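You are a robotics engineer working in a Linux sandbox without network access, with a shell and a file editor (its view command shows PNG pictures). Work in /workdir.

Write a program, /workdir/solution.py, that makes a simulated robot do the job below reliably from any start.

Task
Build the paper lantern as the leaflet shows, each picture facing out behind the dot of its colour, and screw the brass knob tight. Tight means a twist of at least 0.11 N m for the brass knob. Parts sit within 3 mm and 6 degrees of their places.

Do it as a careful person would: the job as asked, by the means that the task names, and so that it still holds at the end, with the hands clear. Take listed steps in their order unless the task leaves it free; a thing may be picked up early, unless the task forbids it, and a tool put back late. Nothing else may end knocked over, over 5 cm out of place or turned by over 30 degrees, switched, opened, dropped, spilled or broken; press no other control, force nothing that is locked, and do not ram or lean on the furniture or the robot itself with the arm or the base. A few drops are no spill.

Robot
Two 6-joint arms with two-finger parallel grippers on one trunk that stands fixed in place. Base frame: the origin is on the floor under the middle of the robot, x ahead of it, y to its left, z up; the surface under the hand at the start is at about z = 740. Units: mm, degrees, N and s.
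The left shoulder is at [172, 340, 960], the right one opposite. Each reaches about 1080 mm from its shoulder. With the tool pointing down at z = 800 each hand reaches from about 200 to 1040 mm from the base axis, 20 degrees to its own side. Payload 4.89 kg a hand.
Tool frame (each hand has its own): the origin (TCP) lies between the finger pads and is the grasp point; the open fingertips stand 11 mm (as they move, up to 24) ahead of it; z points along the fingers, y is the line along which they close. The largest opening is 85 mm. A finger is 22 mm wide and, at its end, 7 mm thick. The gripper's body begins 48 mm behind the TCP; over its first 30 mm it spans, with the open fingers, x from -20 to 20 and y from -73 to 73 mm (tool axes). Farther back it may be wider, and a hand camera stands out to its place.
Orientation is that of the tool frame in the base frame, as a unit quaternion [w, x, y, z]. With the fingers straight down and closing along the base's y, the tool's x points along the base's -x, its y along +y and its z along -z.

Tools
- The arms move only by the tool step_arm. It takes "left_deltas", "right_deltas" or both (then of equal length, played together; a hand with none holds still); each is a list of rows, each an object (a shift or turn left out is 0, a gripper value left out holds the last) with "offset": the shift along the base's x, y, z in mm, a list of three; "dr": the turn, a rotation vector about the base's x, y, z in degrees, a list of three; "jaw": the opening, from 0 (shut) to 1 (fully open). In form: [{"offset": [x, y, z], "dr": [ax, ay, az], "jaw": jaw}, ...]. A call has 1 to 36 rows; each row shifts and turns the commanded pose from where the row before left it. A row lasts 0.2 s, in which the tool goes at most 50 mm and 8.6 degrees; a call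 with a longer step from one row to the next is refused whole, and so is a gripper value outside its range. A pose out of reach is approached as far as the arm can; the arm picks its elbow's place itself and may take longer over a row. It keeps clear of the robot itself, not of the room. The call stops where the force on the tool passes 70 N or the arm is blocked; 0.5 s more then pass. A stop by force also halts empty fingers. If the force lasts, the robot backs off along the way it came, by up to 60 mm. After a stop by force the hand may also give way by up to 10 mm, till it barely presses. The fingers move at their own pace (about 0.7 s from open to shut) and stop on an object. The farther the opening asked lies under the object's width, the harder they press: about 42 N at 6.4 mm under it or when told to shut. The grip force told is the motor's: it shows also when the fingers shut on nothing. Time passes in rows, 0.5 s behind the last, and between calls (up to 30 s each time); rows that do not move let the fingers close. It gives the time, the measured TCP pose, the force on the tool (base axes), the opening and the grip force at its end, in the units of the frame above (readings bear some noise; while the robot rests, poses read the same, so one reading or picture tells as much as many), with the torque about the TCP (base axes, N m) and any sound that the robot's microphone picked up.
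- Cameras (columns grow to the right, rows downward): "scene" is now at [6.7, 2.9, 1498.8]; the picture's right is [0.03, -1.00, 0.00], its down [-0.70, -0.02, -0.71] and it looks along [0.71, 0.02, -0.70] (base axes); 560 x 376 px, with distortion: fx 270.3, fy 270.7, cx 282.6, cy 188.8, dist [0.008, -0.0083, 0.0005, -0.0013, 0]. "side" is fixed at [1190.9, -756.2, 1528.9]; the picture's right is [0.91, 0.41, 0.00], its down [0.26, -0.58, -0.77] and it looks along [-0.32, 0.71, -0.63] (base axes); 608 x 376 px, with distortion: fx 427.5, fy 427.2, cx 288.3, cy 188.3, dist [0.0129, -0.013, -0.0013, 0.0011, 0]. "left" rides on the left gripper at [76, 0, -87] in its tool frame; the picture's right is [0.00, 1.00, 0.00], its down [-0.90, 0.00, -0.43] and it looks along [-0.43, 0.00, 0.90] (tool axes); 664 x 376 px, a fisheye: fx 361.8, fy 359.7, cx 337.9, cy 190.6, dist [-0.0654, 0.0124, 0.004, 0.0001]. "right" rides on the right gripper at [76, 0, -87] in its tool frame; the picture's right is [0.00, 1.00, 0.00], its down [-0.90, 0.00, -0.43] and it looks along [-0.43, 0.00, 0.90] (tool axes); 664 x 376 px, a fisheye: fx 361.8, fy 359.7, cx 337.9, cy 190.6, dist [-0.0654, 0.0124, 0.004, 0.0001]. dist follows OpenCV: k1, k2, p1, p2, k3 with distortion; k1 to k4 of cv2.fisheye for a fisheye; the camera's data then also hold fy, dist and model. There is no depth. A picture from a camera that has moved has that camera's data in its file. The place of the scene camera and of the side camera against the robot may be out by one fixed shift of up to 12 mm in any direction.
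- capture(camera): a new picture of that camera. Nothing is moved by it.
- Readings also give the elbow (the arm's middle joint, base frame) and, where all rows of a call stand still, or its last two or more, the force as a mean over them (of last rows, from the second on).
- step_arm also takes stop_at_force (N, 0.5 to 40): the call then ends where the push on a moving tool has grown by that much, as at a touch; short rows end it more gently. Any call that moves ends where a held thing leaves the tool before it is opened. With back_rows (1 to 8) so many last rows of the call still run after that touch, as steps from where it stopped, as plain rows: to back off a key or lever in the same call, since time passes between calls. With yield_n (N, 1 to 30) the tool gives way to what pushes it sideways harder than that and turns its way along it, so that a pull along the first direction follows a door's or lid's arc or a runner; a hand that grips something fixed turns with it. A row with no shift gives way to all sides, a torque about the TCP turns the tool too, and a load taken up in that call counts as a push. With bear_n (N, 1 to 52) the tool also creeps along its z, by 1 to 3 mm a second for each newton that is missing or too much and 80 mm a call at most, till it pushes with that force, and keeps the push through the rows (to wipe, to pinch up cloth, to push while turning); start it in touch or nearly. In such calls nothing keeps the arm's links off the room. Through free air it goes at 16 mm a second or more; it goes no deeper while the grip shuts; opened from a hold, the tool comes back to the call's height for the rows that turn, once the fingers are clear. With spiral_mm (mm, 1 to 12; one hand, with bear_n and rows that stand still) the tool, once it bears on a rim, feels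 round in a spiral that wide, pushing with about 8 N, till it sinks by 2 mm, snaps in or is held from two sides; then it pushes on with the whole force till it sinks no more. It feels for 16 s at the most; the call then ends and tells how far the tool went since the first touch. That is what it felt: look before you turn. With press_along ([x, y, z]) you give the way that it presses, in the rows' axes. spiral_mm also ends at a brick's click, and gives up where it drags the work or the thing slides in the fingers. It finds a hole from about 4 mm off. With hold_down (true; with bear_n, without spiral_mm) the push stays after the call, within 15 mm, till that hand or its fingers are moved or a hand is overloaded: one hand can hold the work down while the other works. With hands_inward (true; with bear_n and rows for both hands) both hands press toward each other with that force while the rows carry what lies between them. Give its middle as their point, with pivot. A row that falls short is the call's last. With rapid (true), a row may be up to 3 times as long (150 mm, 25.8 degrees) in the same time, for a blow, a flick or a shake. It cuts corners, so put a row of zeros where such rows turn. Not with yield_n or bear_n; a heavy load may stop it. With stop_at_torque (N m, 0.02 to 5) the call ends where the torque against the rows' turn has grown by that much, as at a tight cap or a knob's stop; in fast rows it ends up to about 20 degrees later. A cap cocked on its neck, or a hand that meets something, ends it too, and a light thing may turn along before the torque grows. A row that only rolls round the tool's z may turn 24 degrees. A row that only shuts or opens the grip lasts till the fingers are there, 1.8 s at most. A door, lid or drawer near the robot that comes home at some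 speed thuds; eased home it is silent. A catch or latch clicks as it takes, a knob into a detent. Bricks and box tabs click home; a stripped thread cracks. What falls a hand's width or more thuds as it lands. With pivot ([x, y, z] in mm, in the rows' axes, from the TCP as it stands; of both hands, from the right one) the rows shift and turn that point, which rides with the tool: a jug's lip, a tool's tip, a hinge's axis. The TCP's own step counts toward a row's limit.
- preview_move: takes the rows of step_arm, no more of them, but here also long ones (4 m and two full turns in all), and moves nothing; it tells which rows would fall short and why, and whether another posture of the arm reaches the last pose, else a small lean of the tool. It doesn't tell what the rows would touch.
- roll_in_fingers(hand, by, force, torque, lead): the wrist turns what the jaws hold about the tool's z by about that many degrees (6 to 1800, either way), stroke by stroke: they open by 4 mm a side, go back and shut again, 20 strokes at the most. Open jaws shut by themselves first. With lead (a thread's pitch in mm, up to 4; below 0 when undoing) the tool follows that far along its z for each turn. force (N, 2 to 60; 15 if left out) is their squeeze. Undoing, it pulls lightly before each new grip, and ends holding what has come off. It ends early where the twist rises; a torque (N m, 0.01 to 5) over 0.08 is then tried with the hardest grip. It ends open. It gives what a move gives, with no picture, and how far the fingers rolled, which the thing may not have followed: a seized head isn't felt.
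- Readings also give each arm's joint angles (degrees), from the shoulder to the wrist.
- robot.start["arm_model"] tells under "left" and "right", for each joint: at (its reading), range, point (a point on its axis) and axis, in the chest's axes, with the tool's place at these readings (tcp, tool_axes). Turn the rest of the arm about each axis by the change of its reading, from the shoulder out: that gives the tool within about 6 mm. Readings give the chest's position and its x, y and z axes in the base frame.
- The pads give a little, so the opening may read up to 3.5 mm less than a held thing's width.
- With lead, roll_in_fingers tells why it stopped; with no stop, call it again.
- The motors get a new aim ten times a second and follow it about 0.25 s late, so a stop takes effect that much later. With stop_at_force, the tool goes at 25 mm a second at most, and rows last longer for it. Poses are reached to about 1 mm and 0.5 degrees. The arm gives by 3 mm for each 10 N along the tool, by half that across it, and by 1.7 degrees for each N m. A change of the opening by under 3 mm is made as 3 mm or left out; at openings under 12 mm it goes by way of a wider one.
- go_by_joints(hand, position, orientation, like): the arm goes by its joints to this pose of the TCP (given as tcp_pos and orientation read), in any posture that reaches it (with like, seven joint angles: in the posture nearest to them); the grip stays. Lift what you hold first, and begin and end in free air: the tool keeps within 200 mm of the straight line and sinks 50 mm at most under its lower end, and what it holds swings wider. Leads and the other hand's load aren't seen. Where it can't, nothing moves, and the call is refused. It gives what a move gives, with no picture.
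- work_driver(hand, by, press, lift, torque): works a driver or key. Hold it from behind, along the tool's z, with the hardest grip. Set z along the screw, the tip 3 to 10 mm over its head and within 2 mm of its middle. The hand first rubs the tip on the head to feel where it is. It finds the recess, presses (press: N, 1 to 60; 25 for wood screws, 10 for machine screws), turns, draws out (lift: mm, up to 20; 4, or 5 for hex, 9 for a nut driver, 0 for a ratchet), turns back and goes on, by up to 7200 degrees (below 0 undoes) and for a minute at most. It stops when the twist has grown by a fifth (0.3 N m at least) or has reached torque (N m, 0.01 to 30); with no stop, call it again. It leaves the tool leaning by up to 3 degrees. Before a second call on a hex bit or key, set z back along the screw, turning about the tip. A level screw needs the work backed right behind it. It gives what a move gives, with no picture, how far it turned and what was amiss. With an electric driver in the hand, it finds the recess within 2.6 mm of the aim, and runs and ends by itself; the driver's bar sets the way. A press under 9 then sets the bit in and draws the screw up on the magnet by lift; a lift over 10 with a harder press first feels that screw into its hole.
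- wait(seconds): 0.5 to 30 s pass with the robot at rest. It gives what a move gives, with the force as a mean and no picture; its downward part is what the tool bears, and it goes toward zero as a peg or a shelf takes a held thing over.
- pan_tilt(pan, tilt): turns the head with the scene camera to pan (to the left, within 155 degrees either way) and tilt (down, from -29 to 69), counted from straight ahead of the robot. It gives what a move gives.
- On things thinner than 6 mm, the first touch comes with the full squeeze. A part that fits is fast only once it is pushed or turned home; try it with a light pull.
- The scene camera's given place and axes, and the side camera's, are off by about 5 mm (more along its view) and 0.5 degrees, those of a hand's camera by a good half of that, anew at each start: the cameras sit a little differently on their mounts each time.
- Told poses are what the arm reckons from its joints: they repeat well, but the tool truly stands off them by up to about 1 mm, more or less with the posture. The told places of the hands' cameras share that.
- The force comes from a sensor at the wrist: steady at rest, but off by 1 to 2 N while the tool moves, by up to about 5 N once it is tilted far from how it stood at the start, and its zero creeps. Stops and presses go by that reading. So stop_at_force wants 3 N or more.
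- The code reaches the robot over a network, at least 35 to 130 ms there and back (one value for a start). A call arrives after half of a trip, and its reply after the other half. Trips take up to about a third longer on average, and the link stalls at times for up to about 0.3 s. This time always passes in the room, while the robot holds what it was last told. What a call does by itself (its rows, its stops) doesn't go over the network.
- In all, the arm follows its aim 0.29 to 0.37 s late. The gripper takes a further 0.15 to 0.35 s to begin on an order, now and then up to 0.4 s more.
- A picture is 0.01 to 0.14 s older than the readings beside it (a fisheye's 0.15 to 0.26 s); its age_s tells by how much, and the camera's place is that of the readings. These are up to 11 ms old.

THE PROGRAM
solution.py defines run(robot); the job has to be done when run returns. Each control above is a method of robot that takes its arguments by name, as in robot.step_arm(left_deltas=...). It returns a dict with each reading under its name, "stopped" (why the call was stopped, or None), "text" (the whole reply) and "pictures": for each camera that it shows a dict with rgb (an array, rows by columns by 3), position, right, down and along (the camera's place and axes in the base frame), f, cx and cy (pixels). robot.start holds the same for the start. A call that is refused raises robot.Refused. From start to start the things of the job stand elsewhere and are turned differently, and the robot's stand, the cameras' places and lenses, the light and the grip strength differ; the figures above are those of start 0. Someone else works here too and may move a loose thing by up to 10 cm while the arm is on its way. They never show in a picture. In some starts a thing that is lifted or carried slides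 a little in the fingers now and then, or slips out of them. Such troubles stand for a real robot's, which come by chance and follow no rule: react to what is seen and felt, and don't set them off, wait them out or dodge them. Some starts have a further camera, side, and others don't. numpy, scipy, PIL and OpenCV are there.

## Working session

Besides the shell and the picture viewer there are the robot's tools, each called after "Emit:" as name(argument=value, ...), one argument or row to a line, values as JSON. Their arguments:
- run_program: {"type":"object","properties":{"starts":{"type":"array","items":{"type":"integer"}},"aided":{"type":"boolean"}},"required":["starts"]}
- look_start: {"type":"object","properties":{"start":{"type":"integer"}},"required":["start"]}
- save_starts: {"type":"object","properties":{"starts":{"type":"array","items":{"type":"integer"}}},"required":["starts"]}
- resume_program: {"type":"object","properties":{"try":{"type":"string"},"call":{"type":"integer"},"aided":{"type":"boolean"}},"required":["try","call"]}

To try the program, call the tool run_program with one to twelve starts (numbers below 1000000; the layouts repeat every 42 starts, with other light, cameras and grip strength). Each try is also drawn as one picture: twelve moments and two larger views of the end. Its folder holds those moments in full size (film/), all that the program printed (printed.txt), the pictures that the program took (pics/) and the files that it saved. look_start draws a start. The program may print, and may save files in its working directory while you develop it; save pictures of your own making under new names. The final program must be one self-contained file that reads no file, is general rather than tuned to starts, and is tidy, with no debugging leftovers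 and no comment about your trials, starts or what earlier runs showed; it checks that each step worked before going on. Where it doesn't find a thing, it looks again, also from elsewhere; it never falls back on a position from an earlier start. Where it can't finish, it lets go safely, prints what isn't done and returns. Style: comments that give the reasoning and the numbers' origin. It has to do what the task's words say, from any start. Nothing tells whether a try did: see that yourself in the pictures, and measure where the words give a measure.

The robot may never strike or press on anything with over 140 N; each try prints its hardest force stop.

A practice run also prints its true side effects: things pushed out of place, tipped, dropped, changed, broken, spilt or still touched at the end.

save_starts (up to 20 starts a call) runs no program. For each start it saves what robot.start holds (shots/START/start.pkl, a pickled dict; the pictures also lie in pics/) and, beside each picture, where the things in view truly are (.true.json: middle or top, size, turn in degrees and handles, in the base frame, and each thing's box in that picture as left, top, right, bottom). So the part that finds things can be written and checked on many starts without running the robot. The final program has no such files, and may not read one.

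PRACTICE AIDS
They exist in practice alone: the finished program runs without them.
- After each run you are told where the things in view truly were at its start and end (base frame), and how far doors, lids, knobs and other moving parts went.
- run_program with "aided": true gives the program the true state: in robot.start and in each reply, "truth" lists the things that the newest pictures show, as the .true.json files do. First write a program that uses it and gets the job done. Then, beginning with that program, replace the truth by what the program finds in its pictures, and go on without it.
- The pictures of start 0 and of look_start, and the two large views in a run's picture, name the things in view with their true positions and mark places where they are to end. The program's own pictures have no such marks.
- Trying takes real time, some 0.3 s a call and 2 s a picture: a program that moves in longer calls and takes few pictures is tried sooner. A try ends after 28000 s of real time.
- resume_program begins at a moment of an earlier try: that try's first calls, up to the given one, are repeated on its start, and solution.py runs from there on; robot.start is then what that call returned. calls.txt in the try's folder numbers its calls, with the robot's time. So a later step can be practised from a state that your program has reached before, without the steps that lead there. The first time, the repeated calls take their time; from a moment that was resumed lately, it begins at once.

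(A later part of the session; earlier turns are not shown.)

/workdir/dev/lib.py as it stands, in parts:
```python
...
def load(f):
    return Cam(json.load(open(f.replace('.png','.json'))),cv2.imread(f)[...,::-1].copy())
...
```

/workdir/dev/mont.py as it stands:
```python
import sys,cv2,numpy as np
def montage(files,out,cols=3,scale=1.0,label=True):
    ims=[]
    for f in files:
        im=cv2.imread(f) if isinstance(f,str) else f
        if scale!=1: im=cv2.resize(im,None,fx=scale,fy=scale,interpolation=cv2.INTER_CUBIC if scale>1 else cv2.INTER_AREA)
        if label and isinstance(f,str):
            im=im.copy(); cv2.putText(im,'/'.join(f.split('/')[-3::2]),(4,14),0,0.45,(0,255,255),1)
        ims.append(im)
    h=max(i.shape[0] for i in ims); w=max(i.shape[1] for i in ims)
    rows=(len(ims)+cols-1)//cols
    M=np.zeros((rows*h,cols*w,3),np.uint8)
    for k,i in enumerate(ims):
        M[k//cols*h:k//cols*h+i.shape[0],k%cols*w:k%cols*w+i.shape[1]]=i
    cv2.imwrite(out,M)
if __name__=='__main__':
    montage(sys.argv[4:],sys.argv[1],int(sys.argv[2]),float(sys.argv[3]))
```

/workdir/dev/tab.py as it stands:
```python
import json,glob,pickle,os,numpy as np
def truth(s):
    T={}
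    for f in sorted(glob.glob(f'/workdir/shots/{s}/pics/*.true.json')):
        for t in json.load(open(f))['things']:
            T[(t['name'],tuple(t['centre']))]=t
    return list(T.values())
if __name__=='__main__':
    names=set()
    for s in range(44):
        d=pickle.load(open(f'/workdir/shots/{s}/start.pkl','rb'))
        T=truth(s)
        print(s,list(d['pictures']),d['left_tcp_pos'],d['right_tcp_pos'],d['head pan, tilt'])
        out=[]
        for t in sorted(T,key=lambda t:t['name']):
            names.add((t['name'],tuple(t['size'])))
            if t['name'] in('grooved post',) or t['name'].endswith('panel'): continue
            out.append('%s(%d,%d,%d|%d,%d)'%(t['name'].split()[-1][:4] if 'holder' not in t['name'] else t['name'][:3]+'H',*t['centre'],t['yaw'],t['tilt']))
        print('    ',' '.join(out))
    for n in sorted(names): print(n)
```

View /tmp/m.png

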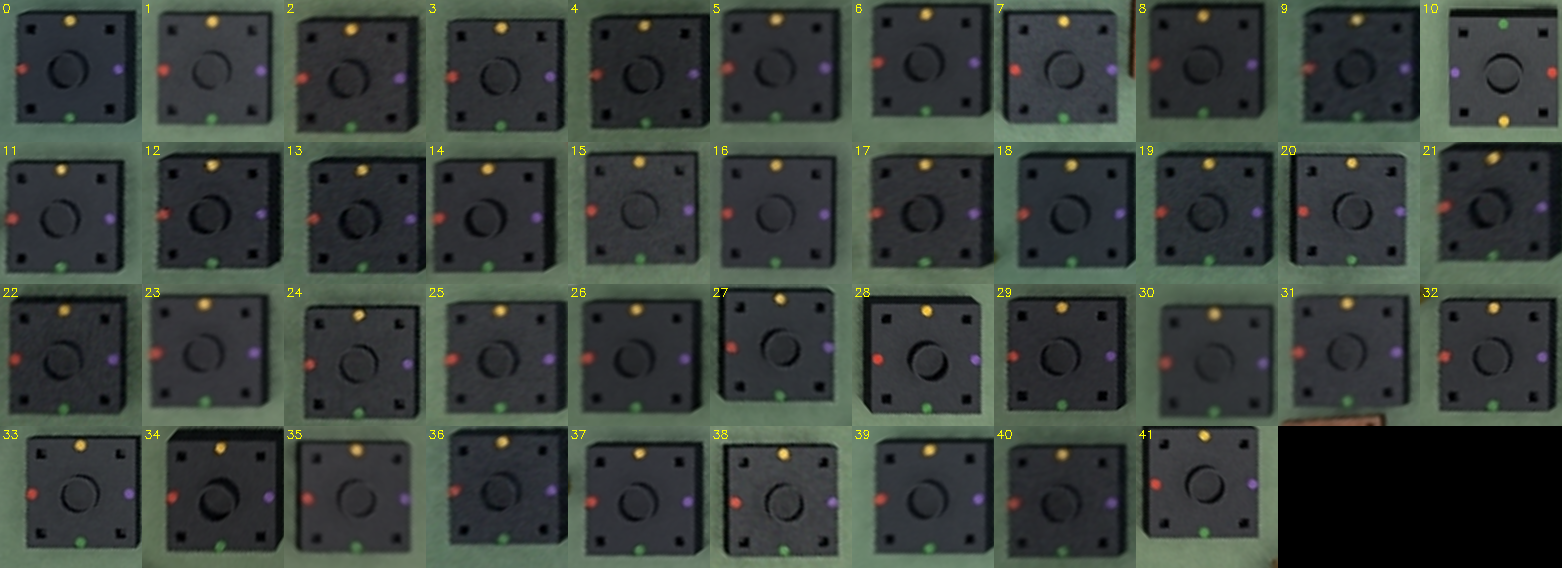

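```bash
mkdir -p /workdir/dev/src; cd /workdir/dev; cat > src/10_geometry.py <<'E'
import itertools

import cv2
import numpy as np
from scipy import ndimage, optimize
from scipy.spatial.transform import Rotation

# ----------------------------------------------------------------------------
# Poses: 4 x 4 matrices in the base frame, mm and degrees
# ----------------------------------------------------------------------------

UP = np.array([0.0, 0.0, 1.0])


def shift(x=0.0, y=0.0, z=0.0):
    T = np.eye(4)
    T[:3, 3] = x, y, z
    return T


def turn(x=0.0, y=0.0, z=0.0):
    """The turn with this rotation vector."""
    T = np.eye(4)
    T[:3, :3] = Rotation.from_rotvec([x, y, z], degrees=True).as_matrix()
    return T


def inv(T):
    return np.linalg.inv(T)


def apply(T, points):
    return np.asarray(points, float) @ T[:3, :3].T + T[:3, 3]


def unit(v):
    return v / (np.linalg.norm(v, axis=-1, keepdims=True) + 1e-12)


def rotvec(T):
    return Rotation.from_matrix(T[:3, :3]).as_rotvec(degrees=True)


def yaw_of(T):
    return np.degrees(np.arctan2(T[1, 0], T[0, 0]))


def tilt_of(T):
    return np.degrees(np.arccos(np.clip(T[2, 2], -1, 1)))


def standing(x, y, z, yaw=0.0):
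    return shift(x, y, z) @ turn(z=yaw)


def fingers_down(heading=0.0, lean=0.0):
    """Tool turn with the camera behind the fingers as seen along the heading.

    A positive lean swings the fingertips forward along the heading; the line
    along which the fingers close stays level."""
    return turn(z=heading) @ turn(y=180.0 - lean)


def between(A, B, share):
    """The pose that lies this share of the straight way from A to B."""
    T = turn(*(share * rotvec(B @ inv(A)))) @ A
    T[:3, 3] = A[:3, 3] + share * (B[:3, 3] - A[:3, 3])
    return T


def apart(A, B):
    """Distance and angle between two poses."""
    return np.linalg.norm(B[:3, 3] - A[:3, 3]), np.linalg.norm(rotvec(B @ inv(A)))


class Trouble(Exception):
    """A step did not go as planned; the text says what was seen or felt."""


E
cat > src/20_arm.py <<'E'
# ----------------------------------------------------------------------------
# The arms: kinematics, clearance and paths
# ----------------------------------------------------------------------------

TABLE = 740.0
# Link sizes and joint ranges as in robot.start["arm_model"], without its fixed third joint.
UPPER_ARM, FOREARM, SIDE_STEP, WRIST, TOOL = 425.0, 392.0, 134.0, 100.0, 242.0
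# The ranges are cut by 5 degrees, and the elbow keeps a bend so that the arm stays in control.
JOINT_LOW = np.array([-165.0, -90.0, 10.0, -61.0, 25.0, -170.0])
JOINT_HIGH = np.array([165.0, 107.0, 159.0, 268.0, 155.0, 170.0])
CAMERA_MOUNT = shift(76, 0, -87) @ turn(y=-25.5) @ turn(z=90)


def fingertip(gap):
    """How far the tips stand ahead of the TCP: they swing on 57 mm links, 24 shut and 11 open."""
    return 24.0 - 57.0 + np.sqrt(57.0 ** 2 - (gap / 2 - 6.0) ** 2)


def hand_balls(gap):
    """Balls (x, y, z, radius) in the tool frame that cover the gripper and its camera."""
    tip, half = fingertip(gap), gap / 2
    balls = [(0, 0, z, 42) for z in (-105, -145, -185, -225, -265)]
    balls += [(82, 0, -100, 28), (50, 0, -115, 24)]
    for s in (1, -1):
        balls += [(x, s * (half + 3.5), tip - back, 3.6) for x in (-7.5, 0, 7.5) for back in (3.6, 12, 21)]
        balls += [(0, s * (half + 10), tip - 35, 13), (0, s * (half + 18), tip - 52, 16),
                  (0, s * 52, -66, 22), (0, s * 20, -68, 22)]
    return np.array(balls, float)


def box_balls(half, middle=(0, 0, 0)):
    """Balls that fill a box, to stand for a thing in the hand."""
    radius = min(min(half), 12.0)
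    axes = [np.linspace(radius - h, h - radius, int((h - radius) // 10) + 1 + (h > radius)) for h in half]
    return np.array([(*np.add(p, middle), radius) for p in itertools.product(*axes)])


class Arm:
    """Closed-form kinematics in the elbow-up posture in which the robot starts."""

    def __init__(self, name):
        self.name = name
        self.side = 1 if name == "left" else -1
        self.foot = np.array([60.0, 420.0 * self.side, 960.0])

    def axes(self, swing):
        azimuth = -self.side * swing
        out = np.stack([np.cos(azimuth), np.sin(azimuth), 0 * azimuth], -1)
        return out, -self.side * np.cross(UP, out)

    def forward(self, joints):
        """Tool poses and balls that cover the links, for rows of joint angles."""
        q = np.radians(np.atleast_2d(joints))
        out, inward = self.axes(q[:, 0])
        a, b, c, d, e = (v[:, None] for v in (q[:, 1], q[:, 1] + q[:, 2], q[:, 1] + q[:, 2] - q[:, 3],
                                              q[:, 4], q[:, 5]))
        elbow = self.foot + 7 * inward + UPPER_ARM * (out * np.sin(a) + UP * np.cos(a))
        wrist = elbow + FOREARM * (out * np.sin(b) + UP * np.cos(b))
        ahead = out * np.cos(c) - UP * np.sin(c)
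        z = inward * np.cos(d) + self.side * np.cross(ahead, inward) * np.sin(d)
        x = -ahead * np.cos(e) + self.side * np.cross(z, ahead) * np.sin(e)
        knuckle = wrist + (SIDE_STEP - 7) * inward
        T = np.tile(np.eye(4), (len(q), 1, 1))
        T[:, :3] = np.stack([x, np.cross(z, x), z, knuckle + WRIST * ahead + TOOL * z], -1)
        shoulder, upper = self.foot + 138 * inward, elbow + 131 * inward
        links = [(shoulder, upper, 56, 6), (elbow + 15 * inward, upper, 60, 3), (elbow, wrist, 44, 10),
                 (wrist - 20 * inward, knuckle, 44, 4), (knuckle - 20 * ahead, knuckle + WRIST * ahead, 44, 4)]
        balls = [np.c_[p + s * (r - p), np.full(len(q), radius)]
                 for p, r, radius, count in links for s in np.linspace(0, 1, count)]
        return T, np.stack(balls, 1)

    def joints(self, T):
        """Joint angles for a tool pose, or None where it is out of reach or range."""
        z = T[:3, 2]
        hub = T[:3, 3] - TOOL * z - self.foot
        radius = np.hypot(hub[0], hub[1])
        if radius < SIDE_STEP + 50:
            return None
        swing = -self.side * np.arctan2(hub[1], hub[0]) - np.arcsin(SIDE_STEP / radius)
        out, inward = self.axes(swing)
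        ahead = unit(self.side * np.cross(inward, z))
        wrist = hub - WRIST * ahead
        r, h = wrist @ out, wrist[2]
        cos_elbow = (r * r + h * h - UPPER_ARM ** 2 - FOREARM ** 2) / (2 * UPPER_ARM * FOREARM)
        if abs(cos_elbow) >= 1:
            return None
        elbow = np.arccos(cos_elbow)
        shoulder = np.arctan2(r, h) - np.arctan2(FOREARM * np.sin(elbow), UPPER_ARM + FOREARM * cos_elbow)
        pitch = np.arctan2(-ahead[2], ahead @ out)
        roll = np.arctan2(self.side * np.cross(z, ahead) @ T[:3, 0], -ahead @ T[:3, 0])
        q = np.degrees([swing, shoulder, elbow, shoulder + elbow - pitch, np.arccos(z @ inward), roll])
        return q if np.all((q >= JOINT_LOW) & (q <= JOINT_HIGH)) else None

    def balls(self, joints, tool_balls):
        T, links = self.forward(joints)
        centres = tool_balls[:, :3] @ T[:, :3, :3].transpose(0, 2, 1) + T[:, None, :3, 3]
        radii = np.broadcast_to(tool_balls[:, 3:], centres.shape[:2] + (1,))
        return np.concatenate([links, np.concatenate([centres, radii], -1)], 1)


class Room:
    """What an arm must keep clear of: boxes (pose, half sizes) and the other arm's balls."""

    def __init__(self, boxes, others):
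        self.into = np.array([inv(T)[:3] for T, _ in boxes])
        self.half = np.array([half for _, half in boxes], float)
        self.others = others

    def clearance(self, balls):
        """The least gap for each set of balls."""
        centres, radii = balls[..., :3], balls[..., 3]
        least = np.full(len(balls), np.inf)
        for into, half in zip(self.into, self.half):
            over = np.abs(centres @ into[:, :3].T + into[:, 3]) - half
            gap = np.linalg.norm(np.maximum(over, 0), axis=-1) + np.minimum(over.max(-1), 0)
            least = np.minimum(least, (gap - radii).min(1))
        squares = ((centres ** 2).sum(-1)[..., None] + (self.others[:, :3] ** 2).sum(-1)
                   - 2 * centres @ self.others[:, :3].T)
        gap = np.sqrt(np.maximum(squares, 0)) - radii[..., None] - self.others[:, 3]
        return np.minimum(least, gap.min((1, 2)))


def joint_line(a, b, step):
    # The roll moves nothing far from the tool, so it counts for a quarter.
    count = int(np.max(np.abs(b - a) * [1, 1, 1, 0.6, 0.5, 0.25]) / step) + 2
    return np.linspace(a, b, count)


def find_path(arm, start, goal, tool_balls, room, margin=22.0):
    """Joint angles to pass through from start to goal, or None.

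    Where an end lies nearer to something than the margin, the gap has to grow
    from there. A blocked straight way is bent by one or two points, raised
    ones first."""
    ends = room.clearance(arm.balls([start, goal], tool_balls))

    def free(a, b):
        q = joint_line(a, b, 1.2)
        need = np.full(len(q), margin)
        for end, gap in zip((start, goal), ends):
            need = np.minimum(need, gap - 1.5 + 0.8 * np.abs(q - end)[:, :3].max(1))
        return np.all(room.clearance(arm.balls(q, tool_balls)) >= need)

    if free(start, goal):
        return [goal]

    def raised(q, by):
        # Lifting the shoulder raises the hand; the wrist takes the turn back.
        return np.clip(q + [0, -by, 0, -by, 0, 0], JOINT_LOW, JOINT_HIGH)

    rng = np.random.default_rng(0)
    options = []
    for by in (3, 6, 9, 13, 18, 24, 30):
        options += [[raised((start + goal) / 2, by)], [raised(start, by), raised(goal, by)],
                    [raised(start, by)], [raised(goal, by)]]
    for spread in np.linspace(0.3, 1.5, 150):
        options.append([np.clip(raised(start + share * (goal - start), rng.uniform(0, 30))
                                + spread * rng.normal(0, [12, 8, 15, 15, 8, 10]), JOINT_LOW, JOINT_HIGH)
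                        for share in np.sort(rng.uniform(0, 1, rng.integers(1, 3)))])
    for points in options:
        way = [start, *points, goal]
        if all(free(a, b) for a, b in zip(way, way[1:])):
            return way[1:]
    return None


E
cat > t_kin.py <<'E'
import pickle
exec(open('/workdir/dev/src/10_geometry.py').read()); exec(open('/workdir/dev/src/20_arm.py').read())
np.set_printoptions(precision=1,suppress=True,linewidth=150)
err=[]
for s in range(44):
    d=pickle.load(open(f'/workdir/shots/{s}/start.pkl','rb'))
    for h in('left','right'):
        A=Arm(h); q=np.delete(d[h+'_joint angles'],2); T,b=A.forward(q); T=T[0]
        err.append(np.r_[T[:3,3]-d[h+'_tcp_pos'],apart(T,shift(*T[:3,3])@fingers_down())[1],np.abs(A.joints(T)-q).max()])
print(np.abs(err).max(0))
rng=np.random.default_rng(1)
for h in('left','right'):
    A=Arm(h); bad=0
    for k in range(300):
        q=rng.uniform([-60,-10,20,0,30,-160],[60,60,120,150,150,160]); T=A.forward(q)[0][0]; r=A.joints(T)
        if r is None or np.abs(r-q).max()>1e-5: bad+=1
    print(bad)
A=Arm('right'); T=shift(746.1,-465,921.6)@fingers_down(-64,-24.5); q=A.joints(T); b=A.balls(q,hand_balls(85))[0]; print(q,(b[:,1]-b[:,3]).min(),(b[:,1]-b[:,3]).argmin())
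E
python3 t_kin.py
```

```text
[0.7 0.7 0.8 0.3 0. ]
2
2
[-20.9  38.1  69.8  89.6  73.5  40.4] -702.706208228848 19
```

```bash
cd /workdir/dev; cat > devtools.py <<'E'
"""Development-only wrapper: logs calls and keeps pictures with the readings beside them."""
import pickle, time, numpy as np, json, os
class Logged:
    def __init__(s,robot,verbose=True):
        s._r=robot; s.start=robot.start; s.Refused=robot.Refused; s.n=0; s.last=robot.start; s.truth={}; s.verbose=verbose; s.t0=time.time()
        os.makedirs('cap',exist_ok=True); s._truth(robot.start)
        s.log=open('log.txt','w')
    def _truth(s,r):
        s.seen=r.get('truth') or []
    def __getattr__(s,name):
        f=getattr(s._r,name)
        def call(**kw):
            r=f(**kw); s.n+=1; s._truth(r)
            if name=='capture':
                pickle.dump(dict(pic=r['pictures'][kw['camera']],camera=kw['camera'],reading={k:v for k,v in s.last.items() if k not in('pictures','text','arm_model')},truth=r.get('truth')),open('cap/%04d.pkl'%s.n,'wb'))
                line='#%d capture %s'%(s.n,kw['camera'])
            else:
                s.last=r
                h='left' if ('left_deltas' in kw or kw.get('hand')=='left') else 'right'
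                opts={k:(v if not k.endswith('deltas') else '%d rows'%len(v)) for k,v in kw.items()}
                extra=[f'{k}:{v}' for k,v in r.items() if not k.startswith(('left','right','chest','head','text','clock','pictures','truth','stopped','stops so far'))]
                line='#%d t=%.0f %s %s -> %s F%s T%s gap %s/%s %s %s'%(s.n,r['clock'],name if name!='step_arm' else '',' '.join(f'{k}={v}' for k,v in opts.items()),r[h+'_tcp_pos'],r[h+'_ft_force'],r[h+'_wrist_torque'],r[h+'_finger_gap'],r[h+'_grip_force'],r['stopped'] or '',' '.join(extra))
            if s.verbose: print(line)
            else: s.log.write(line+'\n'); s.log.flush()
            return r
        return call
E
cat > exp_common.py <<'E'
import sys; sys.path.insert(0,'/workdir/dev')
exec(open('/workdir/dev/src/10_geometry.py').read()); exec(open('/workdir/dev/src/20_arm.py').read())
from devtools import Logged
from tab import truth as shot_truth
np.set_printoptions(precision=1,suppress=True,linewidth=150)
class H:
    def __init__(s,robot,name): s.robot=robot; s.name=name; s.arm=Arm(name); s.aim=s.pose()
    def pose(s):
        r=s.robot.last; q=r[s.name+'_orientation']; T=shift(*r[s.name+'_tcp_pos']); T[:3,:3]=Rotation.from_quat([*q[1:],q[0]]).as_matrix(); return T
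    def rows(s,rows,**kw):
        r=s.robot.step_arm(**{s.name+'_deltas':rows},**kw)
        if r['stopped'] or 'bear_n' in kw or 'yield_n' in kw: s.aim=s.pose()
        return r
    def play(s,poses,step=45,settle=2,jaw=None,**kw):
        rows=[]; A=s.aim
        for B in poses:
            d,a=apart(A,B); n=int(max(d/step,a/8))+1
            rows+=[dict(offset=list((B[:3,3]-A[:3,3])/n),dr=list(rotvec(B@inv(A))/n)) for _ in range(n)]; A=B
        rows+=[{} for _ in range(settle)]
        if jaw is not None: rows[0]['jaw']=jaw/85
        s.aim=A
        for k in range(0,len(rows),36):
            r=s.rows(rows[k:k+36],**kw)
            if r['stopped']: break
        return r
    def to(s,T,**kw): return s.play([T],**kw)
    def by(s,x=0,y=0,z=0,**kw): return s.play([shift(x,y,z)@s.aim],**kw)
    def go(s,T,z=1060,**kw):
        a=shift(z=max(0,z-s.aim[2,3]))@s.aim; b=shift(z=max(0,z-T[2,3]))@T
        qa,qb=s.arm.joints(a),s.arm.joints(b); assert qa is not None and qb is not None,(qa,qb)
        n=int(max(np.abs(qb-qa).max()/7.5,apart(a,b)[0]/40))+2
        return s.play([a,*s.arm.forward(np.linspace(qa,qb,n))[0][1:],T],**kw)
    def jaw(s,mm): return s.rows([dict(jaw=mm/85)])
    def snap(s): return s.robot.capture(camera=s.name)
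    def tell(s,*names):
        for t in s.robot.seen:
            if any(n in t['name'] for n in names): print('   TRUE',t['name'],t['centre'],t['yaw'],t['tilt'],{k:v for k,v in t.items() if k not in('name','centre','yaw','tilt','size','box','foot_top_z')})
E
cat > ../solution.py <<'E'
exec(open('/workdir/dev/exp_common.py').read())
def run(robot):
    robot=Logged(robot); L,R=H(robot,'left'),H(robot,'right')
    B=np.array([750,-50.])
    L.to(standing(400,300,1120)@fingers_down())
    # candle
    R.go(standing(641,-157,860)@fingers_down(),jaw=60); R.snap()
    R.to(standing(641,-157,775)@fingers_down(),step=25); R.snap(); R.jaw(30); R.snap()
    R.by(z=60,step=25); R.snap(); R.tell('candle')
    R.go(standing(*B,812)@fingers_down(),z=840); R.snap(); R.tell('candle')
    R.by(z=-25,step=1.5,stop_at_force=6); R.snap(); R.tell('candle')
    R.rows([{}]*5,bear_n=15); R.snap(); R.tell('candle')
    R.jaw(55); R.by(z=80); R.snap(); R.tell('candle')
    R.go(standing(400,-300,1120)@fingers_down())
    # chimney
    L.go(standing(563,135,880)@fingers_down(),jaw=85); L.snap()
    L.to(standing(563,135,800)@fingers_down(),step=25); L.snap(); L.jaw(50); L.snap()
    L.by(z=100,step=25); L.snap(); L.tell('chim')
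    L.go(standing(*B,880)@fingers_down(),z=900); L.snap()
    L.to(standing(*B,835)@fingers_down(),step=10); L.snap(); L.tell('chim')
    L.by(z=-25,step=1.5,stop_at_force=6); L.snap(); L.tell('chim')
    L.rows([{}]*5,bear_n=12); L.snap(); L.tell('chim')
    L.jaw(75); L.by(z=100); L.snap(); L.tell('chim','post')
E
python3 -c "
from tab import truth
for t in truth(1): print(t['name'],t['centre'],t['yaw'])"
```

```text
battery candle [641.0, -157.0, 765.0] 63.0
frosted glass chimney [563.0, 135.0, 773.0] -43.0
grooved post [629.0, 368.0, 812.0] 79.0
grooved post [579.0, 377.0, 812.0] -11.0
grooved post [530.0, 387.0, 812.0] -101.0
grooved post [481.0, 396.0, 812.0] -11.0
yellow ginkgo panel [720.0, -416.0, 800.0] 87.0
red maple panel [622.0, -387.0, 800.0] 88.0
green bamboo panel [714.0, -524.0, 800.0] 87.0
purple violet panel [626.0, -279.0, 800.0] 88.0
top frame [784.0, -239.0, 745.0] -8.0
lantern lid [877.0, 287.0, 757.0] 98.0
brass knob [773.0, 138.0, 751.0] -155.0
panel holder [624.0, -333.0, 754.0] 88.0
leaflet [401.0, -86.0, 873.0] 90.0
post holder [555.0, 382.0, 749.0] 79.0
```

Emit:
run_program(
  starts=[1],
  aided=true,
)

```text
start 1: the program ran to its end; ended at 53 s after 38 calls; force stops 0; side effects: none; picture: runs/007_start1/film.png
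truly, at the start (base frame, mm): battery candle middle [641.0, -157.0, 765.0], turned 63.0 degrees; frosted glass chimney middle [563.0, 135.0, 773.0], turned -43.0 degrees; grooved post middle [629.0, 368.0, 812.0], turned 79.0 degrees; grooved post middle [579.0, 377.0, 812.0], turned -11.0 degrees; grooved post middle [530.0, 387.0, 812.0], turned -101.0 degrees; grooved post middle [481.0, 396.0, 812.0], turned -11.0 degrees; yellow ginkgo panel middle [720.0, -416.0, 800.0], turned 87.0 degrees; red maple panel middle [622.0, -387.0, 800.0], turned 88.0 degrees; green bamboo panel middle [714.0, -524.0, 800.0], turned 87.0 degrees; purple violet panel middle [626.0, -279.0, 800.0], turned 88.0 degrees; top frame middle [784.0, -239.0, 745.0], turned -8.0 degrees; lantern lid middle [877.0, 287.0, 757.0], turned 98.0 degrees; brass knob middle [773.0, 138.0, 751.0], turned -155.0 degrees; panel holder middle [624.0, -333.0, 754.0], turned 88.0 degrees; leaflet middle [401.0, -86.0, 873.0], turned 90.0 degrees; post holder middle [555.0, 382.0, 749.0], turned 79.0 degrees
truly, at the end (base frame, mm): battery candle middle [750.0, -49.0, 783.0], turned 63.0 degrees; frosted glass chimney middle [750.0, -50.0, 791.0], turned -43.0 degrees; grooved post middle [629.0, 368.0, 812.0], turned 79.0 degrees; grooved post middle [579.0, 377.0, 812.0], turned -11.0 degrees; grooved post middle [530.0, 387.0, 812.0], turned -101.0 degrees; grooved post middle [481.0, 396.0, 812.0], turned -11.0 degrees; yellow ginkgo panel middle [720.0, -416.0, 800.0], turned 87.0 degrees; red maple panel middle [622.0, -387.0, 800.0], turned 88.0 degrees; green bamboo panel middle [714.0, -524.0, 800.0], turned 87.0 degrees; purple violet panel middle [626.0, -279.0, 800.0], turned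 88.0 degrees; top frame middle [784.0, -239.0, 745.0], turned -8.0 degrees; lantern lid middle [877.0, 287.0, 757.0], turned 98.0 degrees; brass knob middle [773.0, 138.0, 751.0], turned -155.0 degrees; iron lantern base middle [750.0, -50.0, 753.0], turned 90.0 degrees; panel holder middle [624.0, -333.0, 754.0], turned 88.0 degrees; leaflet middle [401.0, -86.0, 873.0], turned 90.0 degrees
 794.1] F[-3.6, -5.2, 13.4] T[-0.1, -0.07, 0.03] gap 37.2/37.4  
#15 capture right
   TRUE battery candle [750.0, -49.0, 783.0] 63.0 0 {}
#16 t=21  right_deltas=1 rows -> [750.7, -50.3, 794.2] F[-1.1, 0.4, 0.6] T[-0.05, -0.17, 0.02] gap 54.9/0.1  
#17 t=23  right_deltas=4 rows -> [749.6, -49.5, 866.3] F[-0.7, 0.0, -0.3] T[-0.01, -0.09, 0.0] gap 54.9/0.0  
#18 capture right
   TRUE battery candle [750.0, -49.0, 783.0] 63.0 0 {}
#19 t=28  right_deltas=20 rows -> [399.6, -299.2, 1111.7] F[0.0, 0.0, 0.0] T[0.03, 0.02, 0.01] gap 54.9/0.0  
#20 t=31  left_deltas=15 rows -> [562.0, 135.1, 879.8] F[-0.3, -0.2, 0.2] T[0.02, -0.04, 0.02] gap 85.2/0.0  
#21 capture left
#22 t=33  left_deltas=6 rows -> [562.3, 135.1, 799.7] F[0.4, 0.1, -0.1] T[-0.01, 0.05, 0.02] gap 85.2/0.0  
#23 capture left
#24 t=36  left_deltas=1 rows -> [562.3, 135.1, 799.7] F[0.5, -0.1, 0.2] T[0.0, 0.06, 0.02] gap 53.7/16.7  
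#25 capture left
#26 t=38  left_deltas=7 rows -> [562.4, 135.1, 899.9] F[0.0, 0.2, -1.8] T[-0.02, 0.0, 0.0] gap 53.7/16.9  
#27 capture left
   TRUE frosted glass chimney [563.0, 134.0, 873.0] -43.0 0 {}
#28 t=41  left_deltas=12 rows -> [750.0, -49.7, 880.0] F[0.0, 0.1, -0.3] T[-0.02, 0.0, 0.02] gap 53.7/16.7  
#29 capture left
#30 t=43  left_deltas=7 rows -> [749.7, -49.7, 834.5] F[-0.2, 0.1, -0.8] T[-0.02, -0.02, 0.02] gap 53.7/16.9  
#31 capture left
   TRUE frosted glass chimney [750.0, -50.0, 808.0] -43.0 0 {}
#32 t=47  left_deltas=19 rows stop_at_force=6 -> [749.4, -49.8, 817.8] F[-0.1, -0.4, 1.0] T[0.06, 0.01, 0.02] gap 53.7/17.8 stopped in row 16 (left hand): the force on the tool changed by as much as was asked; the commanded pose now lies on the row's line, as far along as the tool got 
#33 capture left
   TRUE frosted glass chimney [750.0, -50.0, 791.0] -43.0 0 {}
#34 t=49  left_deltas=5 rows bear_n=12 -> [749.8, -50.0, 817.7] F[-1.8, 1.0, 11.5] T[0.08, 0.05, 0.04] gap 53.7/16.9  
#35 capture left
   TRUE frosted glass chimney [750.0, -50.0, 791.0] -43.0 0 {}
#36 t=51  left_deltas=1 rows -> [749.9, -50.0, 817.8] F[-0.1, 0.0, 0.2] T[0.01, -0.01, 0.02] gap 75.3/0.1  
#37 t=53  left_deltas=5 rows -> [749.4, -49.2, 911.3] F[-0.3, 0.0, -0.4] T[-0.01, -0.05, 0.0] gap 75.3/0.0  
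#38 capture left
   TRUE frosted glass chimney [750.0, -50.0, 791.0] -43.0 0 {}
   TRUE grooved post [629.0, 368.0, 812.0] 79.0 0 {}
   TRUE grooved post [579.0, 377.0, 812.0] -11.0 0 {}
   TRUE grooved post [530.0, 387.0, 812.0] -101.0 0 {}
   TRUE grooved post [481.0, 396.0, 812.0] -11.0 0 {}
```

```bash
cd /workdir; head -18 runs/007_start1/printed.txt | cut -c1-330
cat > dev/caps.py <<'E'
import sys,pickle,cv2,glob
sys.path.insert(0,'/workdir/dev')
from mont import montage
run=glob.glob('/workdir/runs/%s*'%sys.argv[1])[0]; cols=int(sys.argv[2]); sc=float(sys.argv[3]); ims=[]
for n in sys.argv[4:]:
    im=pickle.load(open('%s/cap/%04d.pkl'%(run,int(n)),'rb'))['pic']['rgb'][...,::-1].copy()
    cv2.putText(im,n,(3,14),0,.5,(0,255,255)); ims.append(im)
montage(ims,'/tmp/m.png',cols,sc)
E
python3 dev/caps.py 007 3 0.8 7 11 13 25 29 38
```

```text
#1 t=2  left_deltas=8 rows -> [399.6, 300.3, 1119.9] F[0.2, -0.4, -0.5] T[0.05, 0.02, -0.01] gap 85.2/0.1  
#2 t=6  right_deltas=12 rows -> [641.0, -156.7, 860.3] F[-0.9, -0.3, 0.0] T[0.05, -0.12, 0.01] gap 60.0/0.1  
#3 capture right
#4 t=8  right_deltas=6 rows -> [641.1, -156.5, 775.6] F[-1.1, -0.3, 0.6] T[0.04, -0.15, 0.02] gap 60.0/0.0  
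#5 capture right
#6 t=10  right_deltas=1 rows -> [641.2, -156.6, 775.8] F[-0.9, -0.7, 3.3] T[0.1, -0.09, 0.01] gap 37.2/37.3  
#7 capture right
#8 t=12  right_deltas=5 rows -> [641.0, -156.6, 835.1] F[-0.6, -0.8, -0.5] T[0.12, -0.09, -0.01] gap 37.2/37.8  
#9 capture right
   TRUE battery candle [641.0, -155.0, 824.0] 63.0 0 {}
#10 t=14  right_deltas=9 rows -> [750.1, -49.6, 812.3] F[-1.1, -0.2, 0.3] T[0.03, -0.17, 0.02] gap 37.2/37.6  
#11 capture right
   TRUE battery candle [750.0, -49.0, 801.0] 63.0 0 {}
#12 t=18  right_deltas=19 rows stop_at_force=6 -> [750.3, -50.6, 798.2] F[-0.5, -1.7, -2.7] T[0.0, -0.13, 0.02] gap 37.2/37.3 stopped in row 12 (right hand): the force on the tool changed by as much as was asked; the commanded pose now lies on the row's line, as far along as the tool got 
#13 capture right
   TRUE battery candle [750.0, -50.0, 788.0] 63.0 0 {}
#14 t=19  right_deltas=5 rows bear_n=15 -> [750.7, -50.2, 794.1] F[-3.6, -5.2, 13.4] T[-0.1, -0.07, 0.03] gap 37.2/37.4  
#15 capture right
```

View /tmp/m.png

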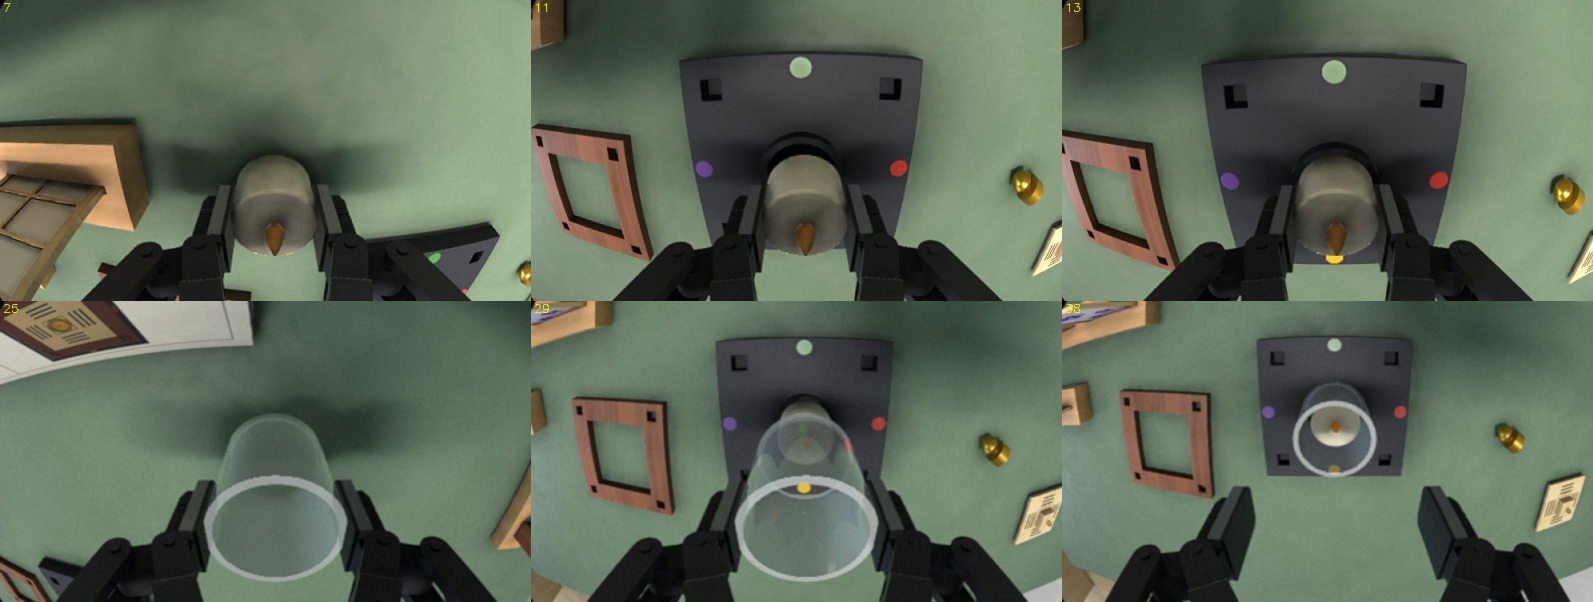

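```bash
cd /workdir/dev; cat > ../solution.py <<'E'
exec(open('/workdir/dev/exp_common.py').read())
def run(robot):
    robot=Logged(robot); L,R=H(robot,'left'),H(robot,'right')
    B=standing(750,-50,0,90)
    def best(h,S,D,gs):
        c=[]
        for G in gs:
            a,b=h.arm.joints(S@G),h.arm.joints(D@G)
            if a is not None and b is not None: c.append((abs(a[5])+abs(b[5]),len(c),G))
        return min(c)[2]
    posts=[(629,368,79),(579,377.4,-11),(530,387,-101),(481,396.4,-11)]
    for k,(x,y,yaw) in enumerate(posts):
        S=standing(x,y,0,yaw); D=B@turn(z=90*k)@shift(-48,-48,0)
        G=best(L,S,D,[shift(z=862)@fingers_down(a) for a in (0,90,180,270)])
        L.go(shift(z=50)@S@G,z=1000,jaw=40); 
        if k<2: L.snap()
        L.to(S@G,step=20); L.jaw(5)
        if k<2: L.snap()
        L.by(z=30,step=8); L.by(z=100); 
        if k<2: L.snap(); L.tell('post')
        off=[(0,0),(1,0),(0,2),(0,0)][k]
        L.go(shift(*off,20)@D@G,z=1010); L.snap(); L.tell('grooved')
        L.by(z=-24,step=1,stop_at_force=8)
        L.rows([{}]*8,bear_n=25); L.snap(); L.tell('grooved')
        L.jaw(36); L.by(z=60)
    L.snap(); L.tell('grooved')
    L.go(standing(400,300,1120)@fingers_down())
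    for k,(x,y,yaw,a) in enumerate([(714,-524,87,180),(626,-279,88,270),(622,-387,88,90),(720,-416,87,0)]):
        S=standing(x,y,0,yaw); D=B@turn(z=a)@shift(0,-48,12)
        G=best(R,S,D,[shift(z=856)@fingers_down(a) for a in (0,180)])
        R.go(shift(z=50)@S@G,z=1000,jaw=30); R.snap()
        R.to(S@G,step=20); R.jaw(0); R.snap()
        R.by(z=35,step=8); R.by(z=100); R.snap(); R.tell('panel')
        R.go(shift(z=125)@D@G,z=1020); R.snap(); R.tell(['green','purple','red','yellow'][k])
        R.by(z=-25,step=1.5,stop_at_force=6); R.snap()
        R.by(z=-90,step=5,stop_at_force=10)
        R.to(shift(z=-3)@D@G,step=1.5,stop_at_force=8)
        R.rows([{}]*5,bear_n=12); R.snap(); R.tell(['green','purple','red','yellow'][k])
        R.jaw(20); R.by(z=60)
    R.snap(); R.tell('panel','grooved')
E
```

```text
(no output)
```

Emit:
resume_program(
  try="runs/007_start1",
  call=38,
  aided=true,
)

```text
start 1: the program crashed; ended at 65 s after 8 calls; force stops 0; side effects: an post0 is still touched; picture: runs/008_start1/film.png
truly, at the start (base frame, mm): battery candle middle [641.0, -157.0, 765.0], turned 63.0 degrees; frosted glass chimney middle [563.0, 135.0, 773.0], turned -43.0 degrees; grooved post middle [629.0, 368.0, 812.0], turned 79.0 degrees; grooved post middle [579.0, 377.0, 812.0], turned -11.0 degrees; grooved post middle [530.0, 387.0, 812.0], turned -101.0 degrees; grooved post middle [481.0, 396.0, 812.0], turned -11.0 degrees; yellow ginkgo panel middle [720.0, -416.0, 800.0], turned 87.0 degrees; red maple panel middle [622.0, -387.0, 800.0], turned 88.0 degrees; green bamboo panel middle [714.0, -524.0, 800.0], turned 87.0 degrees; purple violet panel middle [626.0, -279.0, 800.0], turned 88.0 degrees; top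 frame middle [784.0, -239.0, 745.0], turned -8.0 degrees; lantern lid middle [877.0, 287.0, 757.0], turned 98.0 degrees; brass knob middle [773.0, 138.0, 751.0], turned -155.0 degrees; panel holder middle [624.0, -333.0, 754.0], turned 88.0 degrees; leaflet middle [401.0, -86.0, 873.0], turned 90.0 degrees; post holder middle [555.0, 382.0, 749.0], turned 79.0 degrees
truly, at the end (base frame, mm): battery candle middle [750.0, -49.0, 783.0], turned 63.0 degrees; frosted glass chimney middle [750.0, -50.0, 791.0], turned -43.0 degrees; grooved post middle [628.0, 368.0, 942.0], turned 79.0 degrees; grooved post middle [579.0, 377.0, 812.0], turned -11.0 degrees; grooved post middle [530.0, 387.0, 812.0], turned -101.0 degrees; grooved post middle [481.0, 396.0, 812.0], turned -11.0 degrees; yellow ginkgo panel middle [720.0, -416.0, 800.0], turned 87.0 degrees; red maple panel middle [622.0, -387.0, 800.0], turned 88.0 degrees; green bamboo panel middle [714.0, -524.0, 800.0], turned 87.0 degrees; purple violet panel middle [626.0, -279.0, 800.0], turned 88.0 degrees; top frame middle [784.0, -239.0, 745.0], turned -8.0 degrees; lantern lid middle [877.0, 287.0, 757.0], turned 98.0 degrees; brass knob middle [773.0, 138.0, 751.0], turned -155.0 degrees; post holder middle [555.0, 382.0, 749.0], turned 79.0 degrees; leaflet middle [401.0, -86.0, 873.0], turned 90.0 degrees; panel holder middle [624.0, -333.0, 754.0], turned 88.0 degrees
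#1 t=57  left_deltas=17 rows -> [628.9, 368.1, 912.2] F[-0.1, 0.5, 0.0] T[-0.08, -0.01, 0.01] gap 39.9/0.0  
#2 capture left
#3 t=59  left_deltas=5 rows -> [629.5, 368.0, 861.6] F[-0.2, -0.2, 0.2] T[0.02, -0.02, 0.02] gap 39.9/0.1  
#4 t=61  left_deltas=1 rows -> [629.5, 368.0, 861.6] F[-0.1, -0.1, 0.5] T[-0.02, 0.0, 0.02] gap 18.0/42.6  
#5 capture left
#6 t=63  left_deltas=6 rows -> [629.4, 367.7, 891.7] F[0.1, 0.3, -0.7] T[-0.05, 0.01, 0.0] gap 18.0/42.4  
#7 t=64  left_deltas=5 rows -> [629.2, 368.1, 991.8] F[-0.1, -0.1, -0.7] T[0.01, -0.01, -0.01] gap 18.0/43.0  
#8 capture left
   TRUE grooved post [628.0, 368.0, 942.0] 79.0 0 {}
   TRUE grooved post [579.0, 377.0, 812.0] -11.0 0 {}
   TRUE grooved post [530.0, 387.0, 812.0] -101.0 0 {}
   TRUE grooved post [481.0, 396.0, 812.0] -11.0 0 {}
   TRUE post holder [555.0, 382.0, 749.0] 79.0 0 {}
Traceback (most recent call last):
  File "solution.py", line 22, in run
    L.go(shift(*off,20)@D@G,z=1010); L.snap(); L.tell('grooved')
    ~~~~^^^^^^^^^^^^^^^^^^^^^^^^^^^
  File "<string>", line 30, in go
AssertionError: (array([ -8.3,  11.4,  97.2, 108.5,  90. , -19.3]), None)
```

```bash
cd /workdir/dev; cat > t_reach.py <<'E'
exec(open('/workdir/dev/exp_common.py').read())
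import json
bases=json.load(open('bases.json')); arms={h:Arm(h) for h in('left','right')}
def minlean(h,poses,headings,z):
    for lean in range(0,76,5):
        for a in headings:
            for sg in (1,-1):
                G=shift(z=z)@fingers_down(a,sg*lean)
                if all(arms[h].joints(T@G) is not None for T in poses): return lean
    return 99
for s in range(42):
    B=standing(*bases[str(s)],0,90 if s!=10 else -90); T=shot_truth(s)
    def both(poses,heads,z): return '%2d/%2d'%tuple(minlean(h,poses,heads,z) for h in arms)
    so=[both([B@turn(z=90*k)@shift(-48,-48,d) for d in(0,25)],(0,90,180,270),862) for k in range(4)]
    pa=[both([B@turn(z=90*k)@shift(0,-48,d) for d in(12,135)],(0,180),856) for k in range(4)]
    def src(n,heads,z): 
        t=[t for t in T if n in t['name']]; return ' '.join(both([standing(*x['centre'][:2],d,x['yaw']) for d in(0,40)],heads,z) for x in t[:1])
    print('%2d'%s,bases[str(s)],'sock',*so,'pan',*pa,'top',both([B@shift(z=d) for d in(0,25)],(0,90,180,270),925),'| src cand',src('candle',range(0,360,15),775),'chim',src('chim',range(0,360,15),800),'lid',src('lid',(0,90,180,270),775),'knob',src('knob',range(0,360,15),765))
E
python3 t_reach.py
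```

```text
 0 [850, 0] sock 15/ 5  5/15  0/ 0  0/ 0 pan 30/30  0/10  0/ 0 10/ 0 top  5/ 5 | src cand  0/ 0 chim  0/45 lid  0/50 knob  0/ 0
 1 [750, -50] sock  0/ 0  0/ 0  0/ 0  0/ 0 pan  0/ 0  0/ 0  0/ 0  0/ 0 top  0/ 0 | src cand  0/ 0 chim  0/ 0 lid  0/99 knob  0/ 0
 2 [700, 50] sock  0/ 0  0/ 0  0/ 0  0/ 0 pan  0/ 0  0/ 0  0/ 0  0/ 0 top  0/ 0 | src cand  0/10 chim  0/ 0 lid  0/ 0 knob  0/ 0
 3 [750, -100] sock 10/ 0  0/ 0  0/ 0  0/ 0 pan 10/ 0  0/ 0  0/ 0  5/ 0 top  0/ 0 | src cand  0/ 0 chim  0/ 0 lid  0/ 0 knob  0/ 0
 4 [750, 0] sock  0/ 0  0/ 0  0/ 0  0/ 0 pan  0/ 0  0/ 0  0/ 0  0/ 0 top  0/ 0 | src cand  0/ 0 chim  0/25 lid  0/40 knob  0/ 0
 5 [800, 50] sock  0/ 0  0/10  0/ 0  0/ 0 pan  0/20  0/10  0/ 0  0/ 0 top  0/ 0 | src cand  0/ 0 chim  0/20 lid  0/99 knob  0/ 0
 6 [750, -100] sock 10/ 0  0/ 0  0/ 0  0/ 0 pan 10/ 0  0/ 0  0/ 0  5/ 0 top  0/ 0 | src cand  0/ 0 chim  0/15 lid  0/ 0 knob  0/ 0
 7 [750, -100] sock 10/ 0  0/ 0  0/ 0  0/ 0 pan 10/ 0  0/ 0  0/ 0  5/ 0 top  0/ 0 | src cand  0/ 0 chim  0/10 lid  0/ 0 knob  0/ 0
 8 [800, -100] sock 20/ 0  5/ 0  0/ 0  0/ 0 pan 30/ 0  5/ 0  0/ 0 15/ 0 top  5/ 0 | src cand  5/99 chim  0/ 0 lid  0/10 knob  0/ 0
 9 [800, -100] sock 20/ 0  5/ 0  0/ 0  0/ 0 pan 30/ 0  5/ 0  0/ 0 15/ 0 top  5/ 0 | src cand 10/10 chim  0/ 0 lid  0/ 0 knob  0/ 0
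10 [650, 0] sock  0/ 0  0/ 0  0/ 0  0/ 0 pan  0/ 0  0/ 0  0/ 0  0/ 0 top  0/ 0 | src cand  0/ 0 chim  0/ 0 lid  0/ 0 knob  0/ 0
11 [850, 0] sock 15/ 5  5/15  0/ 0  0/ 0 pan 30/30  0/10  0/ 0 10/ 0 top  5/ 5 | src cand  0/25 chim  0/30 lid  0/ 0 knob  0/ 5
12 [850, -50] sock 25/ 0 10/10  0/ 0  0/ 0 pan 40/25  5/ 5  5/ 0 20/ 0 top 10/ 0 | src cand  0/ 0 chim 20/99 lid  0/ 0 knob  0/ 0
13 [850, 0] sock 15/ 5  5/15  0/ 0  0/ 0 pan 30/30  0/10  0/ 0 10/ 0 top  5/ 5 | src cand  0/ 0 chim  0/99 lid  0/30 knob  5/99
14 [700, -50] sock  0/ 0  0/ 0  0/ 0  0/ 0 pan  0/ 0  0/ 0  0/ 0  0/ 0 top  0/ 0 | src cand  0/ 0 chim  0/ 0 lid  0/ 0 knob  0/ 0
15 [800, -50] sock 10/ 0  0/ 0  0/ 0  0/ 0 pan 20/ 0  0/ 0  0/ 0 10/ 0 top  0/ 0 | src cand  0/25 chim  0/ 5 lid  0/ 0 knob  0/ 0
16 [750, -100] sock 10/ 0  0/ 0  0/ 0  0/ 0 pan 10/ 0  0/ 0  0/ 0  5/ 0 top  0/ 0 | src cand  0/ 0 chim 10/55 lid  0/ 5 knob  0/ 0
17 [800, -50] sock 10/ 0  0/ 0  0/ 0  0/ 0 pan 20/ 0  0/ 0  0/ 0 10/ 0 top  0/ 0 | src cand  0/ 0 chim  0/35 lid  0/ 0 knob  0/ 0
18 [850, 0] sock 15/ 5  5/15  0/ 0  0/ 0 pan 30/30  0/10  0/ 0 10/ 0 top  5/ 5 | src cand  0/ 0 chim  0/40 lid  0/ 0 knob  0/ 0
19 [800, -50] sock 10/ 0  0/ 0  0/ 0  0/ 0 pan 20/ 0  0/ 0  0/ 0 10/ 0 top  0/ 0 | src cand 30/99 chim  0/99 lid  0/99 knob  0/ 0
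20 [750, -50] sock  0/ 0  0/ 0  0/ 0  0/ 0 pan  0/ 0  0/ 0  0/ 0  0/ 0 top  0/ 0 | src cand  0/ 0 chim  0/ 0 lid  0/ 0 knob  0/ 0
21 [800, -100] sock 20/ 0  5/ 0  0/ 0  0/ 0 pan 30/ 0  5/ 0  0/ 0 15/ 0 top  5/ 0 | src cand  0/25 chim  0/ 0 lid  0/ 0 knob  0/ 0
22 [750, 0] sock  0/ 0  0/ 0  0/ 0  0/ 0 pan  0/ 0  0/ 0  0/ 0  0/ 0 top  0/ 0 | src cand  0/99 chim  0/ 0 lid  0/ 0 knob  0/ 0
23 [800, 50] sock  0/ 0  0/10  0/ 0  0/ 0 pan  0/20  0/10  0/ 0  0/ 0 top  0/ 0 | src cand  0/99 chim  0/25 lid  0/ 5 knob  0/40
24 [700, -50] sock  0/ 0  0/ 0  0/ 0  0/ 0 pan  0/ 0  0/ 0  0/ 0  0/ 0 top  0/ 0 | src cand  0/ 0 chim  0/ 0 lid  0/ 0 knob  0/ 0
25 [800, -50] sock 10/ 0  0/ 0  0/ 0  0/ 0 pan 20/ 0  0/ 0  0/ 0 10/ 0 top  0/ 0 | src cand  0/ 0 chim  0/15 lid  0/15 knob  0/ 0
26 [850, 50] sock 10/10  0/25  0/ 0  0/ 0 pan 25/40  0/20  0/ 5  5/ 5 top  0/10 | src cand  0/ 0 chim 20/40 lid  0/ 0 knob  0/99
27 [850, 50] sock 10/10  0/25  0/ 0  0/ 0 pan 25/40  0/20  0/ 5  5/ 5 top  0/10 | src cand  0/ 0 chim 10/99 lid  0/ 5 knob  0/ 0
28 [800, 0] sock  5/ 0  0/ 5  0/ 0  0/ 0 pan 10/10  0/ 0  0/ 0  0/ 0 top  0/ 0 | src cand  0/ 5 chim  0/ 0 lid 10/45 knob  0/10
29 [850, -50] sock 25/ 0 10/10  0/ 0  0/ 0 pan 40/25  5/ 5  5/ 0 20/ 0 top 10/ 0 | src cand  0/10 chim 35/35 lid 10/99 knob  0/ 0
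30 [800, 0] sock  5/ 0  0/ 5  0/ 0  0/ 0 pan 10/10  0/ 0  0/ 0  0/ 0 top  0/ 0 | src cand  0/ 0 chim  0/40 lid  0/99 knob  0/20
31 [850, 0] sock 15/ 5  5/15  0/ 0  0/ 0 pan 30/30  0/10  0/ 0 10/ 0 top  5/ 5 | src cand  0/ 0 chim  0/15 lid  0/ 5 knob  0/40
32 [850, 0] sock 15/ 5  5/15  0/ 0  0/ 0 pan 30/30  0/10  0/ 0 10/ 0 top  5/ 5 | src cand  0/50 chim  0/ 0 lid  0/ 0 knob  0/25
33 [800, -50] sock 10/ 0  0/ 0  0/ 0  0/ 0 pan 20/ 0  0/ 0  0/ 0 10/ 0 top  0/ 0 | src cand  0/ 0 chim  0/ 0 lid  0/15 knob  0/10
34 [700, -100] sock  0/ 0  0/ 0  0/ 0  0/ 0 pan  0/ 0  0/ 0  0/ 0  0/ 0 top  0/ 0 | src cand  0/99 chim  0/10 lid  0/ 0 knob  0/ 0
35 [900, -50] sock 40/10 20/20  0/ 0 15/ 0 pan 99/55 15/15 20/ 0 30/10 top 20/10 | src cand 99/35 chim  0/25 lid  0/25 knob  0/ 5
36 [700, 50] sock  0/ 0  0/ 0  0/ 0  0/ 0 pan  0/ 0  0/ 0  0/ 0  0/ 0 top  0/ 0 | src cand  0/ 0 chim  0/ 0 lid  0/ 0 knob  0/ 0
37 [800, 50] sock  0/ 0  0/10  0/ 0  0/ 0 pan  0/20  0/10  0/ 0  0/ 0 top  0/ 0 | src cand  0/15 chim  0/99 lid 15/35 knob  0/10
38 [750, 0] sock  0/ 0  0/ 0  0/ 0  0/ 0 pan  0/ 0  0/ 0  0/ 0  0/ 0 top  0/ 0 | src cand  0/15 chim  0/ 5 lid  0/ 0 knob  0/15
39 [800, -100] sock 20/ 0  5/ 0  0/ 0  0/ 0 pan 30/ 0  5/ 0  0/ 0 15/ 0 top  5/ 0 | src cand  0/ 0 chim  0/99 lid 15/99 knob  0/ 0
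40 [900, -100] sock 99/10 30/15  5/ 0 20/ 0 pan 99/50 25/10 30/ 0 40/ 5 top 30/ 5 | src cand  0/ 0 chim  0/10 lid  0/ 0 knob  0/ 0
41 [700, -50] sock  0/ 0  0/ 0  0/ 0  0/ 0 pan  0/ 0  0/ 0  0/ 0  0/ 0 top  0/ 0 | src cand  0/ 0 chim  0/ 0 lid  0/15 knob  0/ 0
```

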